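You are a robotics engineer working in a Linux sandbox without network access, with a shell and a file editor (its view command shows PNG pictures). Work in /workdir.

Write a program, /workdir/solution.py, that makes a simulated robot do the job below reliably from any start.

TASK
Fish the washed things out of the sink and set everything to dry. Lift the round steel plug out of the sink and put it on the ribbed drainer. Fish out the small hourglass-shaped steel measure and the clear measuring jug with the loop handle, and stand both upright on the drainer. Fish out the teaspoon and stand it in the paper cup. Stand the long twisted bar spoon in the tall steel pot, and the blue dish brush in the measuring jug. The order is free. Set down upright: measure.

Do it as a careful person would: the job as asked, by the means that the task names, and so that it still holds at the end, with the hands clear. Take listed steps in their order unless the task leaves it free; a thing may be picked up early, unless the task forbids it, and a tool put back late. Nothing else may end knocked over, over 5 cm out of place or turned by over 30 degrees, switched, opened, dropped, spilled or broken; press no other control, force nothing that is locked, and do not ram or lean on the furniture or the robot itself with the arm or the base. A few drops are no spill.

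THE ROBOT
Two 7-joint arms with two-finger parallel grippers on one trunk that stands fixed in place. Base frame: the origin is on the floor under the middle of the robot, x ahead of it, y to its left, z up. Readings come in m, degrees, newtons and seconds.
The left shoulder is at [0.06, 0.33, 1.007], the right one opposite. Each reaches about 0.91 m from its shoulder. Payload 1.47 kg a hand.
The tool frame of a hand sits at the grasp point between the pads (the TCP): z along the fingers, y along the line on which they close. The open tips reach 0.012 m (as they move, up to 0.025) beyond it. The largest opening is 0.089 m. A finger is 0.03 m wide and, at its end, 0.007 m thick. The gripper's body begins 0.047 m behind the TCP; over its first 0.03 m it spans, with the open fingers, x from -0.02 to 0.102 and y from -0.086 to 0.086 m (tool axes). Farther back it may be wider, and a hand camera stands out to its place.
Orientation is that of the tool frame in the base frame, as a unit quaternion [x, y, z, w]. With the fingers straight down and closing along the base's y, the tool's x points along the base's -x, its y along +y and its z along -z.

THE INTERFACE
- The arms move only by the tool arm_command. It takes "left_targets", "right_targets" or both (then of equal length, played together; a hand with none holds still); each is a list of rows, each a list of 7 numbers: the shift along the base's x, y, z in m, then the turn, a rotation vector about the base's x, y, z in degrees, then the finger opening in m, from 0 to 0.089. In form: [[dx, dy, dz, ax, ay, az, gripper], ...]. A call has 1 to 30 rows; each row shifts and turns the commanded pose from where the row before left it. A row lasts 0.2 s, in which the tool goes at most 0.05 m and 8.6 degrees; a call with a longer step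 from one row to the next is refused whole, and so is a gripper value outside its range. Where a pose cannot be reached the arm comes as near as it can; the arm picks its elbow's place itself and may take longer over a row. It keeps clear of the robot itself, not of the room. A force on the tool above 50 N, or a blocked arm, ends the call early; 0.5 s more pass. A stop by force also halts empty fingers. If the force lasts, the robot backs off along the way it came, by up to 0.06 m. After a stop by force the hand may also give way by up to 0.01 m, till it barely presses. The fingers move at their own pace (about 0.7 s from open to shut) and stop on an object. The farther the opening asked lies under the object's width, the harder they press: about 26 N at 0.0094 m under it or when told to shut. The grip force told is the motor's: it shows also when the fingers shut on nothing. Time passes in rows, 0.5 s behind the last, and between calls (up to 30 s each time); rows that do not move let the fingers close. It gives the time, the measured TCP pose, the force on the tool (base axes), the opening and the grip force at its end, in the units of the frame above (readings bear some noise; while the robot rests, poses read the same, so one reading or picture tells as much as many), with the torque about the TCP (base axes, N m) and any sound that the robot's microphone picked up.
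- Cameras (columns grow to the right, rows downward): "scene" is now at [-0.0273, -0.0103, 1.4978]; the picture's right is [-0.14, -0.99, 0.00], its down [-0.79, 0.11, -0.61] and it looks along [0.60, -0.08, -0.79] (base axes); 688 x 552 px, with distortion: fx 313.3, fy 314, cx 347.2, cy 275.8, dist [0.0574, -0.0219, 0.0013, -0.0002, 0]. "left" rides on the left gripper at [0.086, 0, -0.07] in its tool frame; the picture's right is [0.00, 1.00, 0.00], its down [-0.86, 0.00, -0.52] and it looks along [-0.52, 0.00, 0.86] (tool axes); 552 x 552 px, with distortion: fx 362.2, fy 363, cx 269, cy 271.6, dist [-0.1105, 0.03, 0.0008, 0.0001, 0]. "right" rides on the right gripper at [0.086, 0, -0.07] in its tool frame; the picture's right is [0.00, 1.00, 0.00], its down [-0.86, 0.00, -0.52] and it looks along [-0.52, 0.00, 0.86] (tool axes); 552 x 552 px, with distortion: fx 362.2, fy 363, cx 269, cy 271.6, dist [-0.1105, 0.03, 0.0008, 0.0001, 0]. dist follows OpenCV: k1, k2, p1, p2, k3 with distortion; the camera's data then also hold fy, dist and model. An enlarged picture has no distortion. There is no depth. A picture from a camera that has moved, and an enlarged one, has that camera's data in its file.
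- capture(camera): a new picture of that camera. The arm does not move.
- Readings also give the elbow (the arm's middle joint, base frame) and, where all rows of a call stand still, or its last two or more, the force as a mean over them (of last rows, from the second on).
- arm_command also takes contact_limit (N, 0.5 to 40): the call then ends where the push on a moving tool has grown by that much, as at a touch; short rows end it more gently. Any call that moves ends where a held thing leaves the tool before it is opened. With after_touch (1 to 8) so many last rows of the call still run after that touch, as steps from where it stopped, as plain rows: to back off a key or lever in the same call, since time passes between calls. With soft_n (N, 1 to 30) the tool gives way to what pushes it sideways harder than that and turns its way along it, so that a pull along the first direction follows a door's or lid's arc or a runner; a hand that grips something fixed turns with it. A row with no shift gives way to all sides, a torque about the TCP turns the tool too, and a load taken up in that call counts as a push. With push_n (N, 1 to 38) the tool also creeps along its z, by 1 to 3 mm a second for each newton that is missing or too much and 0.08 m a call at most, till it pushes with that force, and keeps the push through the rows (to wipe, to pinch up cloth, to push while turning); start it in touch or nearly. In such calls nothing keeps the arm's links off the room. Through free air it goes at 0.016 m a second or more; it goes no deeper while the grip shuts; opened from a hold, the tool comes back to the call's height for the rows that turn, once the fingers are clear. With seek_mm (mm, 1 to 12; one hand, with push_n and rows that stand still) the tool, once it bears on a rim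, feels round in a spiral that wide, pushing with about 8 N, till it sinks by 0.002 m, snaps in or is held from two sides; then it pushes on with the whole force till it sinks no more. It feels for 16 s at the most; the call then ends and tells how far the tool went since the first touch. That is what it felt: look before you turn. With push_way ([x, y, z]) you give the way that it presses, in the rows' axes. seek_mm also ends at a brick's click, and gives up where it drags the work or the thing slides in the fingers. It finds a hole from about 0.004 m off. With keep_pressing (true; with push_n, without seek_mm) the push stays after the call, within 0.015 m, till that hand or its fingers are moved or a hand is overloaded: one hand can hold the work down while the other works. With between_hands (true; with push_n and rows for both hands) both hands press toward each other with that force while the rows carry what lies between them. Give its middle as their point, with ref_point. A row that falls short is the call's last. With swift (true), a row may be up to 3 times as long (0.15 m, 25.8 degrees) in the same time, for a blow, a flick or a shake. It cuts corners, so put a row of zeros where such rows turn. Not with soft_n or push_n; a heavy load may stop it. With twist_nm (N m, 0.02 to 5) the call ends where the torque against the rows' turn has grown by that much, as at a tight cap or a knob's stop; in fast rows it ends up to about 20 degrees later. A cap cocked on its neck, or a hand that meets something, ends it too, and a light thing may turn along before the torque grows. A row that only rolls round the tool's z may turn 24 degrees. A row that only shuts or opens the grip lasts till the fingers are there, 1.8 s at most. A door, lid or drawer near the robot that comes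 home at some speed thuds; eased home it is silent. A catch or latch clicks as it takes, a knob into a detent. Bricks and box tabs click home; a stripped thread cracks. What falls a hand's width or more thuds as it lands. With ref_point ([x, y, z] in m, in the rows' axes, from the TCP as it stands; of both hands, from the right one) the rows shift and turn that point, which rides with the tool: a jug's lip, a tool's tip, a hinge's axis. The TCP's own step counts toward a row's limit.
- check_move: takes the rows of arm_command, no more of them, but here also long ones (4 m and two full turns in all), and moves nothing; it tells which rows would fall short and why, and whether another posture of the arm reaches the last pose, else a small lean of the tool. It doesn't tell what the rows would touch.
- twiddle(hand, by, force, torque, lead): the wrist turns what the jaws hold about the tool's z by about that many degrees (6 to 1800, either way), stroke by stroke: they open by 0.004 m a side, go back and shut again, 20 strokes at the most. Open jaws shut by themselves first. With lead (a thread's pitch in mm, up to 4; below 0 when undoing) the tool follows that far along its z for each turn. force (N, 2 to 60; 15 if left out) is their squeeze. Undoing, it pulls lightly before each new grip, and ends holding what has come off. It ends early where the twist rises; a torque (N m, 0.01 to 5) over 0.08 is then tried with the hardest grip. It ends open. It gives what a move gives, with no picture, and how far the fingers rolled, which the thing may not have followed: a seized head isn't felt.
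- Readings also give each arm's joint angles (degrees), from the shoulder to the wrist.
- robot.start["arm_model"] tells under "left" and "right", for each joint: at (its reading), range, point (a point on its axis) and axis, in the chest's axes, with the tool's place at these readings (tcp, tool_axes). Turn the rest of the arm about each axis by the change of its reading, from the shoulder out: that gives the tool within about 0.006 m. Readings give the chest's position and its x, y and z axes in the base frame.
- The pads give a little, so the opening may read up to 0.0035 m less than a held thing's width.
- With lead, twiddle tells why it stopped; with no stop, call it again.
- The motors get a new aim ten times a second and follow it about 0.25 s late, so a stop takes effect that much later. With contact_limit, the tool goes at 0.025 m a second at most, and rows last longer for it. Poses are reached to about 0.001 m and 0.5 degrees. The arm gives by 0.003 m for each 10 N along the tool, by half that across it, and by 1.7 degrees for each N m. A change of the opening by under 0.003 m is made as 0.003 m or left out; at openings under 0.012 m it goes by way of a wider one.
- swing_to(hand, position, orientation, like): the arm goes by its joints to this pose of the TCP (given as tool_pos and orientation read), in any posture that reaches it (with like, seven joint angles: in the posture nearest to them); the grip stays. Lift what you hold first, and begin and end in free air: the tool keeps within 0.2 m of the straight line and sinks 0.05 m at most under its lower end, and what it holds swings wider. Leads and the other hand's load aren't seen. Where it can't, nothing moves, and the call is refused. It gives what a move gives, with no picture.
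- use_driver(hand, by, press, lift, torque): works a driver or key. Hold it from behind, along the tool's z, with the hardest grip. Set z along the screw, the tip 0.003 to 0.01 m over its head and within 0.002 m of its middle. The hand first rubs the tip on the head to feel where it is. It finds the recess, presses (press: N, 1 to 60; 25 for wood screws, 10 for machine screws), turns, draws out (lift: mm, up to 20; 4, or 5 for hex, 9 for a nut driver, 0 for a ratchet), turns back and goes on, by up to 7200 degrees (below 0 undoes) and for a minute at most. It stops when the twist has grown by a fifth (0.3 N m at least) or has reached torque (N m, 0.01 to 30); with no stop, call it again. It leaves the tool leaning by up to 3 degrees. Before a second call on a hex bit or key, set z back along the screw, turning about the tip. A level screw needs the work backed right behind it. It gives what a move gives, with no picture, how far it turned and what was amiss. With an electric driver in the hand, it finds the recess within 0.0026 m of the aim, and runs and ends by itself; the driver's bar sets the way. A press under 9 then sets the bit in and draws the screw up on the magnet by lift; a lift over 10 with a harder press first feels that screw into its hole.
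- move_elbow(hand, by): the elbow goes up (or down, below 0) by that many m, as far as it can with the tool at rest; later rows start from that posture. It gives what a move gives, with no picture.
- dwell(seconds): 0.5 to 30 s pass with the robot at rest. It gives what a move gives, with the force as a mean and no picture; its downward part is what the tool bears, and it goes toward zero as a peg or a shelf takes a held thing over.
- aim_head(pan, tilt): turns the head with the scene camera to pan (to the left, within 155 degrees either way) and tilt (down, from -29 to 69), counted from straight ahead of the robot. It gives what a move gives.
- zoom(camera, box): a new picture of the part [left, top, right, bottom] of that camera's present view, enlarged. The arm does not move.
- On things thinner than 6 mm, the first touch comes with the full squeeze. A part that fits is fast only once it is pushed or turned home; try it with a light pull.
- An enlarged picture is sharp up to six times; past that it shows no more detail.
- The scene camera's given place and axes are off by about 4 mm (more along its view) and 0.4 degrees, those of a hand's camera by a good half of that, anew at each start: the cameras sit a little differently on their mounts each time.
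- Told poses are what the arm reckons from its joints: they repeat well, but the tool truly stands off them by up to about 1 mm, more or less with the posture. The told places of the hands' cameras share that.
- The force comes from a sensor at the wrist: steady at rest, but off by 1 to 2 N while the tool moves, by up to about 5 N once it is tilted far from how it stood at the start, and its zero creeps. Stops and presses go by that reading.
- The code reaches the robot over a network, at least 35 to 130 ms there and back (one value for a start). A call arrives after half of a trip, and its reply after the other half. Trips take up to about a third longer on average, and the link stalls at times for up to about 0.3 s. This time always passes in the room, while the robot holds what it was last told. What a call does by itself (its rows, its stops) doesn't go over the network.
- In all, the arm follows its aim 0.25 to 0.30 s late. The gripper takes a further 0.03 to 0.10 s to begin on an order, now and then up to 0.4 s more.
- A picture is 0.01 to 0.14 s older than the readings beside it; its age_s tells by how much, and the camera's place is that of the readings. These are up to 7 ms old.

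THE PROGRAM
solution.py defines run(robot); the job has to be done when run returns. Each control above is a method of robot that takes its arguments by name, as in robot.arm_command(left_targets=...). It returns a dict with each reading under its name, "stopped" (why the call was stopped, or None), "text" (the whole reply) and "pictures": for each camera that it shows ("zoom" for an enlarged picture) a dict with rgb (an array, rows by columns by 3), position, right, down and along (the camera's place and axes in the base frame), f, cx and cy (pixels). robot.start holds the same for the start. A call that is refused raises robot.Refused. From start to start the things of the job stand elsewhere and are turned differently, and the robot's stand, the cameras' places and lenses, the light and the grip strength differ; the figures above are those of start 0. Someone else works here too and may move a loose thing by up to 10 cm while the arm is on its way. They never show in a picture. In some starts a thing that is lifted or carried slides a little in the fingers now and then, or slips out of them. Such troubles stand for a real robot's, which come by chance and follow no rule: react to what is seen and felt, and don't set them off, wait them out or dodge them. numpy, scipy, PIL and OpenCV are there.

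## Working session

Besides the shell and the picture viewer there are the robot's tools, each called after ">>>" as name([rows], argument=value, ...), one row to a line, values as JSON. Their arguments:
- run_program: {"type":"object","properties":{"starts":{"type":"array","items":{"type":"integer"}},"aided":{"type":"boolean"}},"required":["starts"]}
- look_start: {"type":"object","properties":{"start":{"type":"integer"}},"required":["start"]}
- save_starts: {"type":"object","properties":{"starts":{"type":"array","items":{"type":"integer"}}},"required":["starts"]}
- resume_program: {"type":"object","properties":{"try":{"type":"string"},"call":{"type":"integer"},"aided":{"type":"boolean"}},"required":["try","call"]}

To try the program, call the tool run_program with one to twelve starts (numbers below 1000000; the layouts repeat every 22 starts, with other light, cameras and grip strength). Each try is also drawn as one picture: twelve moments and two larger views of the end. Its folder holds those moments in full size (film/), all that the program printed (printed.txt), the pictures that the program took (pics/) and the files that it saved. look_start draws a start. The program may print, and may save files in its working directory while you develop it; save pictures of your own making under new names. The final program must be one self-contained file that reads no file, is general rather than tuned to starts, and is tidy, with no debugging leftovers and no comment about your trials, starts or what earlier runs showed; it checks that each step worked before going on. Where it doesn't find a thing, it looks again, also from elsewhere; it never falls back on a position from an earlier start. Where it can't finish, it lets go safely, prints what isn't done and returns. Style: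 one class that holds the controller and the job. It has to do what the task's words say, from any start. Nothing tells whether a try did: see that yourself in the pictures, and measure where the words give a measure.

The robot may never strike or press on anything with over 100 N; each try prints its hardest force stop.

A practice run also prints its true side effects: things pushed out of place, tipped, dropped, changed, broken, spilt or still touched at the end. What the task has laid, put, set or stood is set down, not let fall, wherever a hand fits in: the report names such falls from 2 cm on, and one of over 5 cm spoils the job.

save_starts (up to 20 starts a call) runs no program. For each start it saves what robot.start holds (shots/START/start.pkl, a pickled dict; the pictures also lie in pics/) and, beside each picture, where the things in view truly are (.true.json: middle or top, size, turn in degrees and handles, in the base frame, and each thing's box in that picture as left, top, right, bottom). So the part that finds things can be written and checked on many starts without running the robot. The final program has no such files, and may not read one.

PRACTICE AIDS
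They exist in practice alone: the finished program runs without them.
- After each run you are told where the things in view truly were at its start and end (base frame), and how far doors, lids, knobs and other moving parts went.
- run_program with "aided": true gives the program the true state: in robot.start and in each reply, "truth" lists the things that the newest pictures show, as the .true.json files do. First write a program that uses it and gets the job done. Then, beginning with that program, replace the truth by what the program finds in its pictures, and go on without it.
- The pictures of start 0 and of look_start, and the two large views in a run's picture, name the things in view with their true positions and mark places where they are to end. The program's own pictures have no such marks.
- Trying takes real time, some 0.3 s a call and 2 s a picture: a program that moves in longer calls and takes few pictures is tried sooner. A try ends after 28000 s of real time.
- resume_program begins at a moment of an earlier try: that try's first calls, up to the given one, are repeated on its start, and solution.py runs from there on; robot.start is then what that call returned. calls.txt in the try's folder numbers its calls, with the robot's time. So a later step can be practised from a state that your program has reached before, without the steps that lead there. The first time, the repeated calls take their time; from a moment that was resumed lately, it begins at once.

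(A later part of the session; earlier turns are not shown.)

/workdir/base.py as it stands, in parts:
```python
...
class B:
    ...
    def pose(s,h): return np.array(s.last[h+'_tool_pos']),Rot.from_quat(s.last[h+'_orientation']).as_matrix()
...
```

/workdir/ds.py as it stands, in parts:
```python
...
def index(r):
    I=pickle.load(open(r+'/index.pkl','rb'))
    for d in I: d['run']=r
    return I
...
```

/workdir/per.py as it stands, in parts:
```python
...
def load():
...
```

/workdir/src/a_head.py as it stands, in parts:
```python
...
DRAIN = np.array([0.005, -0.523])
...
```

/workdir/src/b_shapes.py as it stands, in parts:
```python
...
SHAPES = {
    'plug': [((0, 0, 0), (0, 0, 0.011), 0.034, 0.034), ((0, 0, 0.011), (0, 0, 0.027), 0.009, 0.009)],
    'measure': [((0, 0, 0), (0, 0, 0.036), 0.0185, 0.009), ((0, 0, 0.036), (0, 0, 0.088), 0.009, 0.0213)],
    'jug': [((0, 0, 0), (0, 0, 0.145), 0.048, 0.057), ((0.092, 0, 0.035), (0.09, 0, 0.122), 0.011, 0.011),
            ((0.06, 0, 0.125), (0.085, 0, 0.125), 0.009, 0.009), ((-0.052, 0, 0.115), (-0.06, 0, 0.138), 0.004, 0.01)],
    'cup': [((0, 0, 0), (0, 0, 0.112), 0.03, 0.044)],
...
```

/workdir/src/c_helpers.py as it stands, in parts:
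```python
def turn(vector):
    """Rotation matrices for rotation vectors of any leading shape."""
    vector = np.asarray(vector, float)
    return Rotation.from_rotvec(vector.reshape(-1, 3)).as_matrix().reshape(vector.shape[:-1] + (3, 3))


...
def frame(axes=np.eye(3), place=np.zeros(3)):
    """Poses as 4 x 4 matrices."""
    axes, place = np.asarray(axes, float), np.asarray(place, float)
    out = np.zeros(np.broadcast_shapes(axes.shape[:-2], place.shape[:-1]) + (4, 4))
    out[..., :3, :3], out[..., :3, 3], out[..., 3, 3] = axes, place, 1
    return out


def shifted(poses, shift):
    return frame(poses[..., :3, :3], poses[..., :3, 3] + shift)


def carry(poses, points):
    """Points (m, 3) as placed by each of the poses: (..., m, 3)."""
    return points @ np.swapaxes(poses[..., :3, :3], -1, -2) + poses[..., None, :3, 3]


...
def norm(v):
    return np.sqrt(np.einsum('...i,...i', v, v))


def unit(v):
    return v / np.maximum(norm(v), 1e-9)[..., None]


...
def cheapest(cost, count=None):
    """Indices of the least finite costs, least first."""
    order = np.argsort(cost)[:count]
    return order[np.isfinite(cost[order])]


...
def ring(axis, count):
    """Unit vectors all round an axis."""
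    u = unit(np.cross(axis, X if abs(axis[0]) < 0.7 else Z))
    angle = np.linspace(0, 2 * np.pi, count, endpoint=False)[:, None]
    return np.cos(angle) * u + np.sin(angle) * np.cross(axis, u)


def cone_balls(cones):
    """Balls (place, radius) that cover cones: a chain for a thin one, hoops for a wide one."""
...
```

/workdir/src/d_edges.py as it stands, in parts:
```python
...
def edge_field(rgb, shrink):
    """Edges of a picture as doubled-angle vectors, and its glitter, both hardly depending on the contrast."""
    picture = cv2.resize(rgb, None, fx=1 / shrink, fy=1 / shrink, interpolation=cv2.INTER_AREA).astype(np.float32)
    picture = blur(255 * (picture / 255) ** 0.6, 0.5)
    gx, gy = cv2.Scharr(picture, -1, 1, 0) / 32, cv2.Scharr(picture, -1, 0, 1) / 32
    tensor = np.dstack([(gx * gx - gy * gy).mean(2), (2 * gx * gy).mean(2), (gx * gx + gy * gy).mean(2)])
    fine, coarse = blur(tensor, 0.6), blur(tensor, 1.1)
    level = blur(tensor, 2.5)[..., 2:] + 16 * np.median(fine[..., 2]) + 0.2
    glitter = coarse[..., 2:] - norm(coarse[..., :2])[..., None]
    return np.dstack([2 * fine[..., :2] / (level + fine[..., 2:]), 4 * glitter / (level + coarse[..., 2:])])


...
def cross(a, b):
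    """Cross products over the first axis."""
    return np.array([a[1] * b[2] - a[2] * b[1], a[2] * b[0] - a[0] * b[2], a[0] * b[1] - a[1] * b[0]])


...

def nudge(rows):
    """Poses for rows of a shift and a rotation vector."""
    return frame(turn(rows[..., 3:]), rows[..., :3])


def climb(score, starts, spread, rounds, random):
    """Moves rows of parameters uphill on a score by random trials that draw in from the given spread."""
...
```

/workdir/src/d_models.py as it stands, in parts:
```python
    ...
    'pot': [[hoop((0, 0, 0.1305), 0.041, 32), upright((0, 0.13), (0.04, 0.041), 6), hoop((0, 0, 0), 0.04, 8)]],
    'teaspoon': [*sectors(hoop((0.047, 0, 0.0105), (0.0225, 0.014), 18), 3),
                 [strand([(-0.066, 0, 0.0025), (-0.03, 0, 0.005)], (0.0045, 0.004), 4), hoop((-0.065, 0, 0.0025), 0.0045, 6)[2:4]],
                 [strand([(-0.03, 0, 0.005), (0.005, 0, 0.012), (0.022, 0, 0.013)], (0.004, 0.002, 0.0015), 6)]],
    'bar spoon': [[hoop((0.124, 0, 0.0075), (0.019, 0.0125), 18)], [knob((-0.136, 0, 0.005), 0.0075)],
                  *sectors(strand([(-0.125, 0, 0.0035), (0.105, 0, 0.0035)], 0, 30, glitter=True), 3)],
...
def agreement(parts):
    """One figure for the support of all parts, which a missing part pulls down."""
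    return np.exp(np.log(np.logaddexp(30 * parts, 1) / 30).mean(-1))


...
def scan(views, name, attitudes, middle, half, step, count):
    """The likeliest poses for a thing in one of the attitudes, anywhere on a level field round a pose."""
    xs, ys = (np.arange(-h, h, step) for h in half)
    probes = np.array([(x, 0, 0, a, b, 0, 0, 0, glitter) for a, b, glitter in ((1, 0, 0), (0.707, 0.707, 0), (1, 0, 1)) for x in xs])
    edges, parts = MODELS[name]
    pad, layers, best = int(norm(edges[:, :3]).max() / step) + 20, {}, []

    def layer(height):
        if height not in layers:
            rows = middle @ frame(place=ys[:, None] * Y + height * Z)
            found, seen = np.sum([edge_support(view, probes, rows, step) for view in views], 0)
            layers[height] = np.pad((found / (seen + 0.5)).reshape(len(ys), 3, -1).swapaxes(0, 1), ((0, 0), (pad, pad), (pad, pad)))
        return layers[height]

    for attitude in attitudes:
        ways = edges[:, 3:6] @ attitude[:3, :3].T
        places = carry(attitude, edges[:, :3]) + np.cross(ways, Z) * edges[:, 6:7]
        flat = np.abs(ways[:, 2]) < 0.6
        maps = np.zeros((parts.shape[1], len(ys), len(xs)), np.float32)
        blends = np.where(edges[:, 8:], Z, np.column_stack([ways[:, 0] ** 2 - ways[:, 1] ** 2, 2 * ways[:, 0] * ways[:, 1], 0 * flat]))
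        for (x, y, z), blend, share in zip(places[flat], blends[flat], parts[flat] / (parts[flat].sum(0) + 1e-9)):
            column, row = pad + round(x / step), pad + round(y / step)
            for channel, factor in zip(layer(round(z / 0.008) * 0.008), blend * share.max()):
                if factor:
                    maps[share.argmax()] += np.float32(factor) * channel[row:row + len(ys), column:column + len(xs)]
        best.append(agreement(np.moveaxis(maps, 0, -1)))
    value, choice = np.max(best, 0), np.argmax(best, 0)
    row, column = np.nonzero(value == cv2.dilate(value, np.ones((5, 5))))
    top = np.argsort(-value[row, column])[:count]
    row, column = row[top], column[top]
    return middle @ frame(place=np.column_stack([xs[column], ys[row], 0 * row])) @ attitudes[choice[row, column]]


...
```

View /workdir/v/a.png

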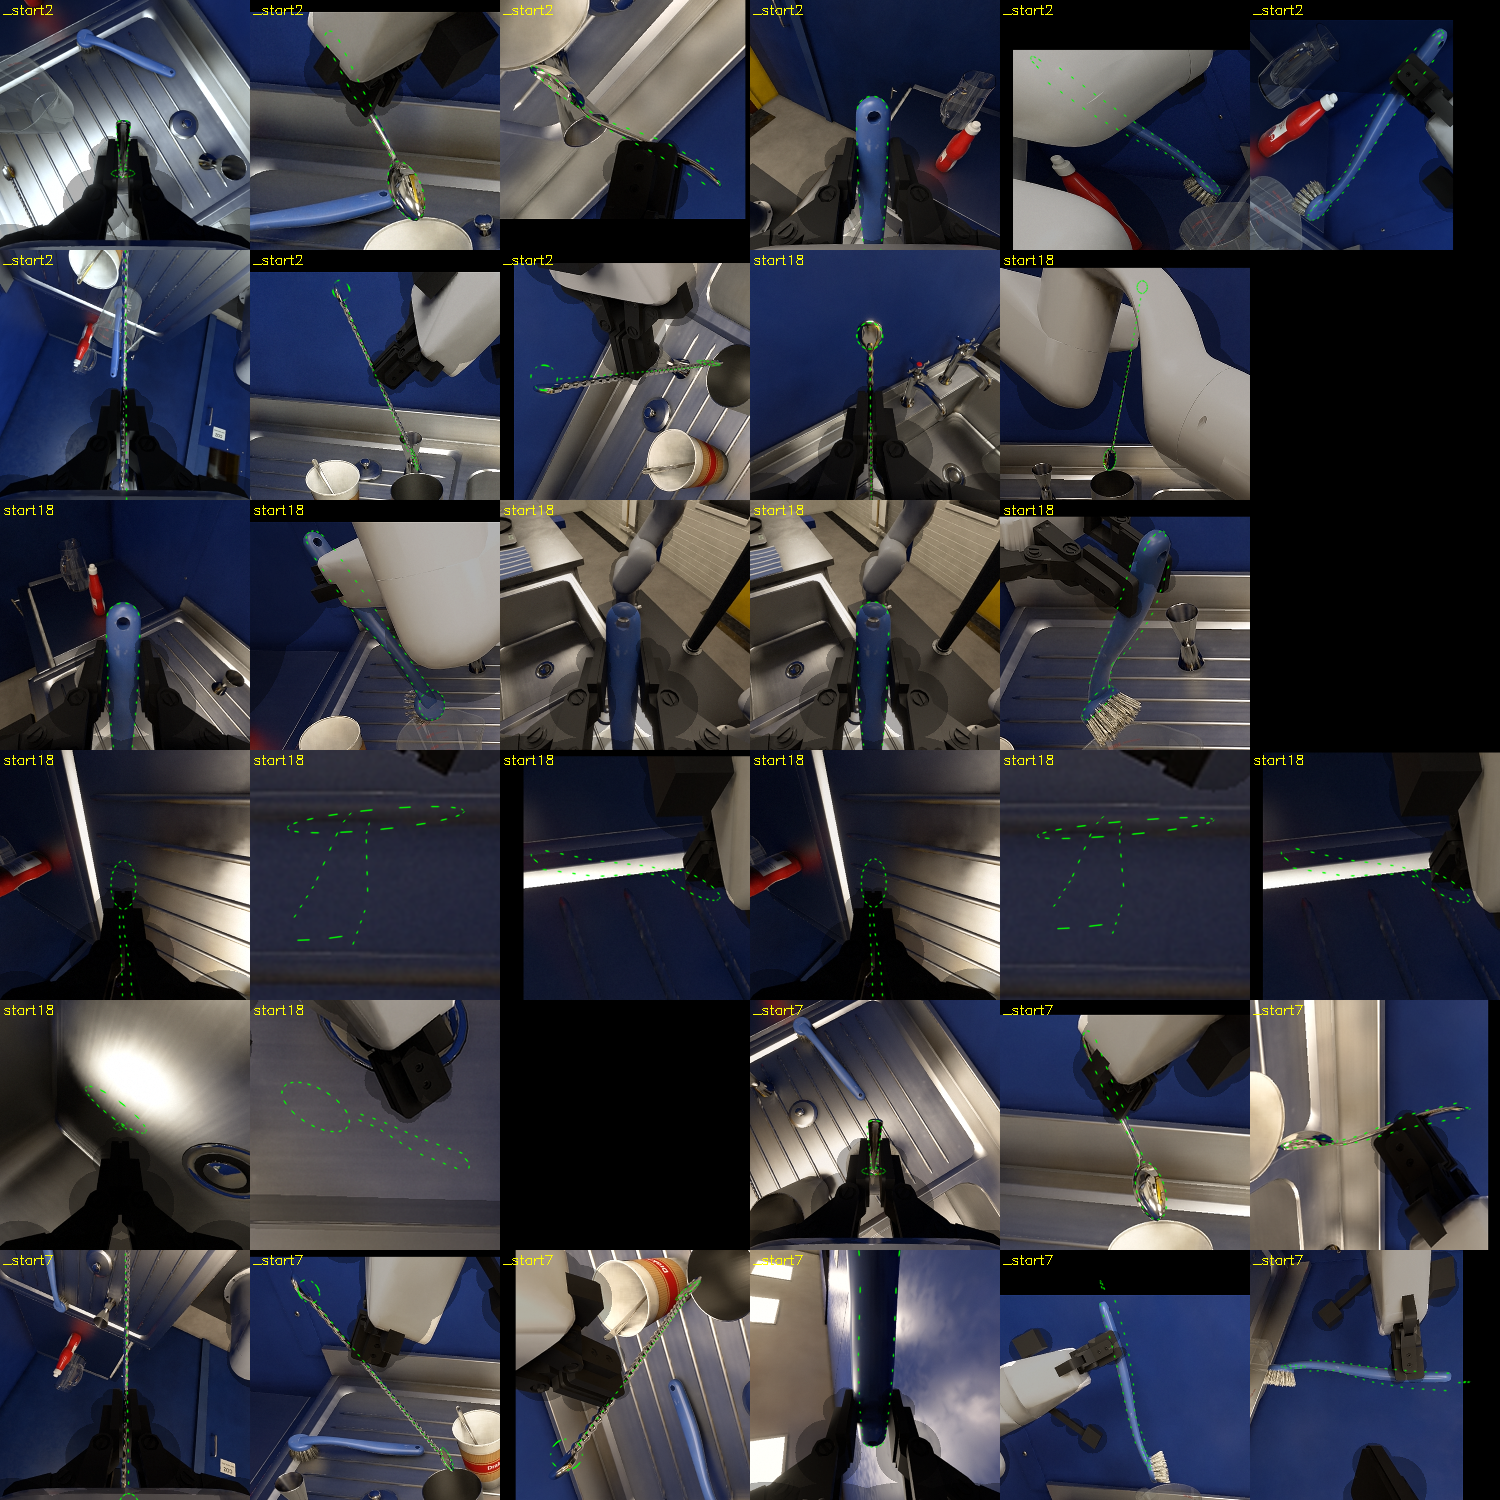

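```bash
cd /workdir; mkdir -p old; cp -r src old/src_ctx2; rm src/d_edges.py src/d_models.py src/d_derived.py; cat > src/d_vision.py <<'E'


def strand(points, radii, count, thick=1.0, glitter=False):
    """Samples along a line: place, direction, offset, flare, thickness, and whether glitter is due instead of an edge.

    With radii the line is the axis of a body, round or flattened, and the samples lie on both sides of its outline.
    """
    table = np.column_stack([np.array(points, float), np.broadcast_to(radii, len(points))])
    run = np.concatenate([[0], np.cumsum(norm(np.diff(table[:, :3], axis=0)))])
    knots = np.column_stack([np.interp(np.linspace(0, run[-1], 2 * count + 1), run, column) for column in table.T])
    middle, step = knots[1::2], np.diff(knots[::2], axis=0)
    sides = [np.column_stack([middle[:, :3], unit(step[:, :3]), side * middle[:, 3], step[:, 3] / norm(step[:, :3]),
                              np.tile((thick, glitter), (count, 1))]) for side in ((1, -1) if np.any(radii) else (1,))]
    return np.vstack(sides)


def hoop(middle, radius, count, straight=(0, 0), spout=0.0):
    """Samples round a level ellipse, which may have a spout, or straight sides that make it a rounded box."""
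    angle = np.radians(np.arange(1, 362, 2))[:, None]
    way = np.hstack([np.cos(angle), np.sin(angle)])
    points = way * (radius + spout * np.exp(-((angle - np.pi) / 0.3) ** 2)) + np.sign(way) * straight
    return strand(np.hstack([points, 0 * angle]) + middle, 0, count)


def upright(heights, radii, count):
    return strand([(0, 0, z) for z in heights], radii, count)


def knob(middle, radius):
    return np.vstack([strand([middle - 1e-4 * way, middle + 1e-4 * way], radius, 1) for way in (*ring(Z, 12)[:6], Z)])


def model(*parts):
    """All samples of a thing, and a table that gives the means over its parts."""
    sizes = [len(part) for part in parts]
    return np.vstack(parts), np.repeat(np.diag(1 / np.array(sizes)), sizes, 0)


BALLS = {name: cone_balls(cones) for name, cones in SHAPES.items()}
# What each thing shows in a picture, part by part.
MODELS = {
    'sink': model(np.vstack([strand([(x, -0.195, 0.892), (x, 0.205, 0.892)], 0, 6) for x in np.linspace(-0.2166, 0.186, 10)]),
                  hoop((-0.001, -0.0005, 0.895), 0.0295, 60, (0.2275, 0.203)),
                  hoop((-0.028, -0.52, 0.8995), 0.052, 60, (0.188, 0.205)),
                  np.r_[hoop((-0.023, -0.521, 0.6195), 0.038, 60, (0.186, 0.204)), hoop((*DRAIN, 0.616), 0.046, 20)]),
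    'plug': model(np.r_[hoop((0, 0, 0.005), 0.0335, 24), hoop((0, 0, 0.0085), 0.027, 18)], knob((0, 0, 0.0195), 0.0095)),
    'measure': model(np.r_[hoop((0, 0, 0.0885), 0.0212, 24), hoop((0, 0, 0.001), 0.019, 10),
                           upright((0, 0.036, 0.0885), (0.019, 0.009, 0.0212), 7)]),
    'jug': model(hoop((0, 0, 0.146), 0.0595, 36, spout=0.0115),
                 np.r_[hoop((0, 0, 0.002), 0.0495, 20), upright((0, 0.146), (0.0495, 0.0595), 6)],
                 strand([(0.059, 0, 0.136), (0.09, 0, 0.13), (0.094, 0, 0.11), (0.092, 0, 0.035)], 0.0095, 10)),
    'cup': model(np.r_[hoop((0, 0, 0.113), 0.045, 32), upright((0, 0.105), (0.03, 0.0425), 6), hoop((0, 0, 0.002), 0.03, 8)]),
    'pot': model(np.r_[hoop((0, 0, 0.1305), 0.041, 32), upright((0, 0.13), 0.0405, 6), hoop((0, 0, 0), 0.04, 8)]),
    'teaspoon': model(*np.split(hoop((0.047, 0, 0.0105), (0.0225, 0.014), 18), 3),
                      np.r_[strand([(-0.066, 0, 0.0025), (-0.03, 0, 0.005)], (0.0045, 0.004), 4, 0.4),
                            hoop((-0.065, 0, 0.0025), 0.0045, 6)[2:4]],
                      strand([(-0.03, 0, 0.005), (0.005, 0, 0.012), (0.022, 0, 0.013)], (0.004, 0.002, 0.0015), 6, 0.6)),
    'bar spoon': model(hoop((0.124, 0, 0.0075), (0.019, 0.0125), 18), hoop((-0.136, 0, 0.005), (0.0085, 0.0075), 10),
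                       *np.split(strand([(-0.125, 0, 0.0035), (0.105, 0, 0.0035)], 0, 30, glitter=True), 3)),
    'brush': model(hoop((0.0965, 0, 0.034), 0.0195, 14), hoop((-0.1175, 0, 0.008), 0.01, 12)[3:9],
                   strand([(-0.11, 0, 0.008), (-0.06, 0, 0.012), (-0.015, 0, 0.02)], (0.011, 0.0115, 0.01), 8, 0.6),
                   strand([(-0.015, 0, 0.02), (0.03, 0, 0.033), (0.075, 0, 0.035)], (0.01, 0.006, 0.0085), 8, 0.7)),
}
SPAN = {name: norm(edges[:, :3]).max() for name, (edges, _) in MODELS.items()}
# The support that a thing in plain sight usually gets.
USUAL = {'sink': 0.4, 'plug': 0.42, 'measure': 0.55, 'jug': 0.3, 'cup': 0.5, 'pot': 0.5, 'teaspoon': 0.5,
         'bar spoon': 0.42, 'brush': 0.47}


def blur(picture, sigma):
    return cv2.GaussianBlur(picture, (0, 0), sigma)


def edge_field(rgb, shrink):
    """Edges of a picture as doubled-angle vectors, and its glitter, both hardly depending on the contrast."""
    picture = cv2.resize(rgb, None, fx=1 / shrink, fy=1 / shrink, interpolation=cv2.INTER_AREA).astype(np.float32)
    picture = blur(255 * (picture / 255) ** 0.6, 0.5)
    gx, gy = cv2.Scharr(picture, -1, 1, 0) / 32, cv2.Scharr(picture, -1, 0, 1) / 32
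    tensor = np.dstack([(gx * gx - gy * gy).mean(2), (2 * gx * gy).mean(2), (gx * gx + gy * gy).mean(2)])
    fine, coarse = blur(tensor, 0.6), blur(tensor, 1.1)
    level = blur(tensor, 2.5)[..., 2:] + 16 * np.median(fine[..., 2]) + 0.2
    glitter = coarse[..., 2:] - norm(coarse[..., :2])[..., None]
    return np.dstack([2 * fine[..., :2] / (level + fine[..., 2:]), 4 * glitter / (level + coarse[..., 2:])])


def spread_field(view, distance, play):
    """A view's edge field, spread by a play (m) at a distance, with a layer for what is in sight; and its scale."""
    pixel = max(distance, 0.05) / view.f
    shrink = 2 ** int(np.clip(np.log2(0.001 / pixel) + 0.5, 0, 2))
    spread = round(2 * np.log2(max(play / pixel / shrink, 0.7)))
    if shrink not in view.fields:
        view.fields[shrink] = edge_field(view.rgb, shrink)
    if (shrink, spread) not in view.fields:
        seen = cv2.resize(view.seen, view.fields[shrink].shape[1::-1], interpolation=cv2.INTER_AREA)[..., None]
        edges, sigma = view.fields[shrink] * seen, 2 ** (spread / 2)
        edges = (blur(edges, sigma) - 0.8 * blur(edges, 2 * sigma + 4)) * np.hypot(1, sigma / 2)
        view.fields[shrink, spread] = np.dstack([edges, seen]).astype(np.float32)
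    return view.fields[shrink, spread], shrink


def project(view, points):
    local = (points - view.pose[:3, 3]) @ view.pose[:3, :3]
    return local[..., :2] / np.maximum(local[..., 2:], 0.01) * view.f + view.centre


def support(view, samples, poses, play):
    """How well a view shows each sample of a model at each pose, and how well it could."""
    local = (np.linalg.inv(view.pose) @ poses)[:, :3].transpose(1, 0, 2).astype(np.float32)
    samples = samples.T.astype(np.float32)
    place, way = local[..., :3] @ samples[:3] + local[..., 3:], local[..., :3] @ samples[3:6]
    offset, flare, thick, glitter = samples[6:]
    sight = place / np.sqrt((place * place).sum(0))
    facing = (way * sight).sum(0)
    weight = square = np.sqrt(np.maximum(1 - facing * facing, 1e-4))
    if offset.any():
        towards = np.clip(flare * facing / square, -1, 1)
        sideways = np.sqrt(1 - towards * towards)
        outwards = (np.cross(way, sight, axis=0) * np.sign(offset) * sideways + (sight - way * facing) * towards) / square
        flattened = np.sqrt(np.abs(1 - (1 - thick ** 2) * (outwards * local[..., 2:3]).sum(0) ** 2))
        place, way, weight = place + outwards * np.abs(offset) * flattened, way + outwards * flare, weight * sideways
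    field, shrink = spread_field(view, norm(place[:, len(poses) // 2].mean(1)), play)
    spot = place[:2] / np.maximum(place[2], 0.001)
    du, dv = way[:2] - spot * way[2]
    columns, rows = (spot * np.float32(view.f) + np.float32(view.centre + 0.5)[:, None, None]) / shrink - 0.5
    found = cv2.remap(field, columns, rows, cv2.INTER_LINEAR)
    along = (found[..., 0] * (dv * dv - du * du) - found[..., 1] * 2 * du * dv) / (du * du + dv * dv + 1e-9)
    return np.where(glitter, found[..., 2], along) * weight, found[..., 3] * weight


def agreement(parts):
    """One figure for the support of all parts, which a missing part pulls down."""
    return np.exp(np.log(np.logaddexp(30 * parts, 1) / 30).mean(-1))


def likeness(views, name, poses, play):
    """How well the views show a thing at each pose: about 1 where it is, and a third or less elsewhere."""
    (samples, parts), flat, scores = MODELS[name], poses.reshape(-1, 4, 4), []
    for batch in np.array_split(flat, 1 + len(flat) // 3000):
        found, seen = sum(np.array(support(view, samples, batch, play)) @ parts for view in views)
        scores.append(agreement((found + 0.04) / (seen + 0.4)))
    return np.concatenate(scores).reshape(poses.shape[:-2]) / USUAL[name]


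def scan(views, name, attitudes, middle, half, step):
    """The likeliest poses for a thing in one of the attitudes, anywhere on a level field round a pose."""
    xs, ys = (np.arange(-h, h, step) for h in half)
    kinds = (1, 0, 0, 0, 0, 1, 0), (0.707, 0.707, 0, 0, 0, 1, 0), (1, 0, 0, 0, 0, 1, 1)
    probes = np.array([(x, 0, 0, *kind) for kind in kinds for x in xs])
    (samples, parts), pad, layers, scores = MODELS[name], int((SPAN[name] + 0.07) / step), {}, []

    def layer(height):
        if height not in layers:
            found, seen = np.sum([support(view, probes, middle @ frame(place=ys[:, None] * Y + height * Z), step)
                                  for view in views], 0)
            layers[height] = [np.pad(channel, pad) for channel in np.split(found / (seen + 0.5), 3, 1)]
        return layers[height]

    for attitude in attitudes:
        ways = samples[:, 3:6] @ attitude[:3, :3].T
        places = carry(attitude, samples[:, :3]) + np.cross(ways, Z) * samples[:, 6:7]
        a, b, level = ways[:, 0], ways[:, 1], np.abs(ways[:, 2]) < 0.6
        blends = np.where(samples[:, 9:], Z, np.column_stack([a * a - b * b, 2 * a * b, 0 * a]))
        maps = np.zeros((len(ys), len(xs), parts.shape[1]), np.float32, order='F')
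        for (x, y, z), blend, share in zip(places[level], blends[level], parts[level] / (parts[level].sum(0) + 1e-9)):
            column, row = pad + round(x / step), pad + round(y / step)
            for channel, factor in zip(layer(round(z / 0.008) * 0.008), np.float32(blend * share.max())):
                if factor:
                    maps[..., share.argmax()] += factor * channel[row:row + len(ys), column:column + len(xs)]
        scores.append(agreement(maps))
    best, choice = np.max(scores, 0), np.argmax(scores, 0)
    row, column = np.nonzero(best == cv2.dilate(best, np.ones((5, 5))))
    top = cheapest(-best[row, column], 40)
    row, column = row[top], column[top]
    return middle @ frame(place=np.column_stack([xs[column], ys[row], 0 * row])) @ attitudes[choice[row, column]]
E
python - <<'E'
s=open('/workdir/src/d_vision.py').read()
s=s.replace("maps = np.zeros((len(ys), len(xs), parts.shape[1]), np.float32, order='F')","maps = np.zeros((parts.shape[1], len(ys), len(xs)), np.float32)").replace("maps[..., share.argmax()] +=","maps[share.argmax()] +=").replace("scores.append(agreement(maps))","scores.append(agreement(np.moveaxis(maps, 0, -1)))")
open('/workdir/src/d_vision.py','w').write(s)
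s=open('/workdir/src/c_helpers.py').read()
s=s.replace('def shifted(poses','''def nudge(rows):
    """Poses for rows of a shift and a rotation vector."""
    return frame(turn(rows[..., 3:]), rows[..., :3])


def shifted(poses''')
open('/workdir/src/c_helpers.py','w').write(s)
E
python - <<'E'
import pickle
I=pickle.load(open('/workdir/runs/014_start0/index.pkl','rb'))
for d in I[:4]: print(d['tag'],{k:v for k,v in d['pic'].items()})
print(I[0]['state'].keys())
import cv2; print(cv2.imread('/workdir/runs/014_start0/d000.png').shape,cv2.imread('/workdir/runs/014_start0/d001.png').shape)
E
head -30 runs/014_start0/calls.txt | cut -c1-200
```

```text
first {'position': array([-0.0245, -0.0069,  1.5012]), 'right': array([-0.0885, -0.9961,  0.    ]), 'down': array([-0.7634,  0.0678, -0.6424]), 'along': array([ 0.6399, -0.0568, -0.7664]), 'f': 320.7, 'cx': 345.6, 'cy': 274.7, 'age_s': 0.049}
survey head basin {'position': array([-0.0245, -0.0069,  1.5012]), 'right': array([-0.0885, -0.9961,  0.    ]), 'down': array([-0.7634,  0.0678, -0.6424]), 'along': array([ 0.6399, -0.0568, -0.7664]), 'f': 1085.4, 'cx': -20.7, 'cy': 295.6, 'age_s': 0.036}
survey head drainer {'position': array([-0.0245, -0.0069,  1.5012]), 'right': array([-0.0885, -0.9961,  0.    ]), 'down': array([-0.7634,  0.0678, -0.6424]), 'along': array([ 0.6399, -0.0568, -0.7664]), 'f': 851.0, 'cx': 612.8, 'cy': 425.4, 'age_s': 0.049}
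survey basin 0 {'position': array([ 0.6535, -0.2605,  1.0941]), 'right': array([ 0.1556, -0.95  ,  0.2706]), 'down': array([-0.9646, -0.0871,  0.2491]), 'along': array([-0.2131, -0.2998, -0.9299]), 'f': 326.9, 'cx': 268.7, 'cy': 272.2, 'age_s': 0.047}
dict_keys(['stopped', 'time_s', 'left_tool_pos', 'left_orientation', 'left_ft_force', 'left_moment', 'left_grip_width', 'left_grasp_force', 'left_joint angles', 'left_elbow', 'right_tool_pos', 'right_orientation', 'right_ft_force', 'right_moment', 'right_grip_width', 'right_grasp_force', 'right_joint angles', 'right_elbow', 'chest position', 'chest axes', 'head pan, tilt', 'arm_model', '1.02 times; it has an f, cx and cy of its own'])
(548, 688, 3) (548, 688, 3)
1 2.2 s swing_to
2 4.5 s swing_to
3 8.0 s swing_to
4 9.2 s aim_head
5 9.4 s zoom
6 9.6 s zoom
7 9.8 s zoom
8 11.3 s swing_to
9 13.0 s swing_to
10 13.1 s zoom
11 14.8 s swing_to
12 15.0 s zoom
13 17.5 s swing_to
14 17.7 s zoom
15 19.8 s swing_to
16 19.9 s zoom
17 22.5 s swing_to
18 24.0 s swing_to
19 25.9 s swing_to
20 26.0 s zoom
```

```bash
cd /workdir; ls -la . src old/* | head -100; wc -l src/*.py
```

```text
.:
total 820
drwxr-xr-x 10 agent agent   4096 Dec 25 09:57 .
drwxr-xr-x 22 root  root    4096 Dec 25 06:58 ..
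drwx------  3 agent agent   4096 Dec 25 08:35 .config
-rw-r--r--  1 agent agent   2199 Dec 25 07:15 base.py
-rw-r--r--  1 agent agent   2233 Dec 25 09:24 cal.py
-rw-r--r--  1 agent agent   5297 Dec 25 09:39 cams.pkl
-rw-r--r--  1 agent agent 542357 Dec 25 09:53 cands.pkl
-rw-r--r--  1 agent agent   1199 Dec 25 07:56 dev_common.py
-rw-r--r--  1 agent agent   1187 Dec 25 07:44 draw.py
-rw-r--r--  1 agent agent   4321 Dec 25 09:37 ds.py
-rw-r--r--  1 agent agent   1399 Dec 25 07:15 e1.py
-rw-r--r--  1 agent agent   9140 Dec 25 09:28 e10.py
-rw-r--r--  1 agent agent   2477 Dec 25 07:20 e2.py
-rw-r--r--  1 agent agent   1996 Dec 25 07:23 e3.py
-rw-r--r--  1 agent agent   2048 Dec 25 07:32 e4.py
-rw-r--r--  1 agent agent   1441 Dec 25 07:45 e5.py
-rw-r--r--  1 agent agent   1929 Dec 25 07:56 e6.py
-rw-r--r--  1 agent agent   9795 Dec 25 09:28 e7.py
-rw-r--r--  1 agent agent   1193 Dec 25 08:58 e8.py
-rw-r--r--  1 agent agent   1443 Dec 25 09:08 e9.py
-rw-r--r--  1 agent agent   5236 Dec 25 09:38 fitshape.py
-rw-r--r--  1 agent agent   1367 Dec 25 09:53 held.py
-rw-r--r--  1 agent agent   1971 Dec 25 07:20 kin.py
-rw-r--r--  1 agent agent    766 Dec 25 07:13 lst.py
-rw-r--r--  1 agent agent    892 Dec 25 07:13 mont.py
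-rw-r--r--  1 agent agent   1714 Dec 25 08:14 off_plan.py
drwxr-xr-x  3 agent agent   4096 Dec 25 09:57 old
-rw-r--r--  1 agent agent   1748 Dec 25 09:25 ov.py
-rw-r--r--  1 agent agent   3279 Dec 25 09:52 per.py
-rw-r--r--  1 agent agent  16811 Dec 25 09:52 per_cal.pkl
drwxr-xr-x  2 agent agent   4096 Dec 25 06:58 pics
-rw-r--r--  1 agent agent   1330 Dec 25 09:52 pre.py
drwxr-xr-x 30 agent agent   4096 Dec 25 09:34 runs
-rw-r--r--  1 agent agent   1372 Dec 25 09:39 shape.pkl
drwxr-xr-x 28 agent agent   4096 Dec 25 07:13 shots
-rw-r--r--  1 agent agent  58103 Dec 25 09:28 solution.py
drwxr-xr-x  2 agent agent   4096 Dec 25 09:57 src
drwxr-xr-x  3 agent agent   4096 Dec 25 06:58 start0
-rw-r--r--  1 agent agent   1899 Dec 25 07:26 t1.py
-rw-r--r--  1 agent agent   1289 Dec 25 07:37 t2.py
-rw-r--r--  1 agent agent    986 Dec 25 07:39 t3.py
-rw-r--r--  1 agent agent    710 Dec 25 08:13 t4.py
-rw-r--r--  1 agent agent    396 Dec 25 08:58 t5.py
-rw-r--r--  1 agent agent    435 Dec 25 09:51 t6.py
-rw-r--r--  1 agent agent   1655 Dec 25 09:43 tune.py
drwxr-xr-x  2 agent agent   4096 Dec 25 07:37 v
-rw-r--r--  1 agent agent   1678 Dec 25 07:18 vis.py

old/src_ctx2:
total 84
drwxr-xr-x 2 agent agent  4096 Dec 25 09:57 .
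drwxr-xr-x 3 agent agent  4096 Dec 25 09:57 ..
-rw-r--r-- 1 agent agent  2881 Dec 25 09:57 a_head.py
-rw-r--r-- 1 agent agent  2161 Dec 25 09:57 b_shapes.py
-rw-r--r-- 1 agent agent  4801 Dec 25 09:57 c_helpers.py
-rw-r--r-- 1 agent agent    70 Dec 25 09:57 d_derived.py
-rw-r--r-- 1 agent agent  5642 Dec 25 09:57 d_edges.py
-rw-r--r-- 1 agent agent  6592 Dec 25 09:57 d_models.py
-rw-r--r-- 1 agent agent 15653 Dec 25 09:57 e_motion.py
-rw-r--r-- 1 agent agent  3005 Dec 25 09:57 f_look.py
-rw-r--r-- 1 agent agent 12403 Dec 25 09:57 h_plan.py
-rw-r--r-- 1 agent agent   419 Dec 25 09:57 j_job.py

src:
total 76
drwxr-xr-x  2 agent agent  4096 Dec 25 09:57 .
drwxr-xr-x 10 agent agent  4096 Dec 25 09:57 ..
-rw-r--r--  1 agent agent  2881 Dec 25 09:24 a_head.py
-rw-r--r--  1 agent agent  2161 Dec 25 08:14 b_shapes.py
-rw-r--r--  1 agent agent  4932 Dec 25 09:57 c_helpers.py
-rw-r--r--  1 agent agent 10702 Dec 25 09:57 d_vision.py
-rw-r--r--  1 agent agent 15653 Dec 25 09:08 e_motion.py
-rw-r--r--  1 agent agent  3005 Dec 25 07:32 f_look.py
-rw-r--r--  1 agent agent 12403 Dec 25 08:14 h_plan.py
-rw-r--r--  1 agent agent   419 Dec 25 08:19 j_job.py
   50 src/a_head.py
   29 src/b_shapes.py
  129 src/c_helpers.py
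  174 src/d_vision.py
  300 src/e_motion.py
   51 src/f_look.py
  198 src/h_plan.py
    8 src/j_job.py
  939 total
```

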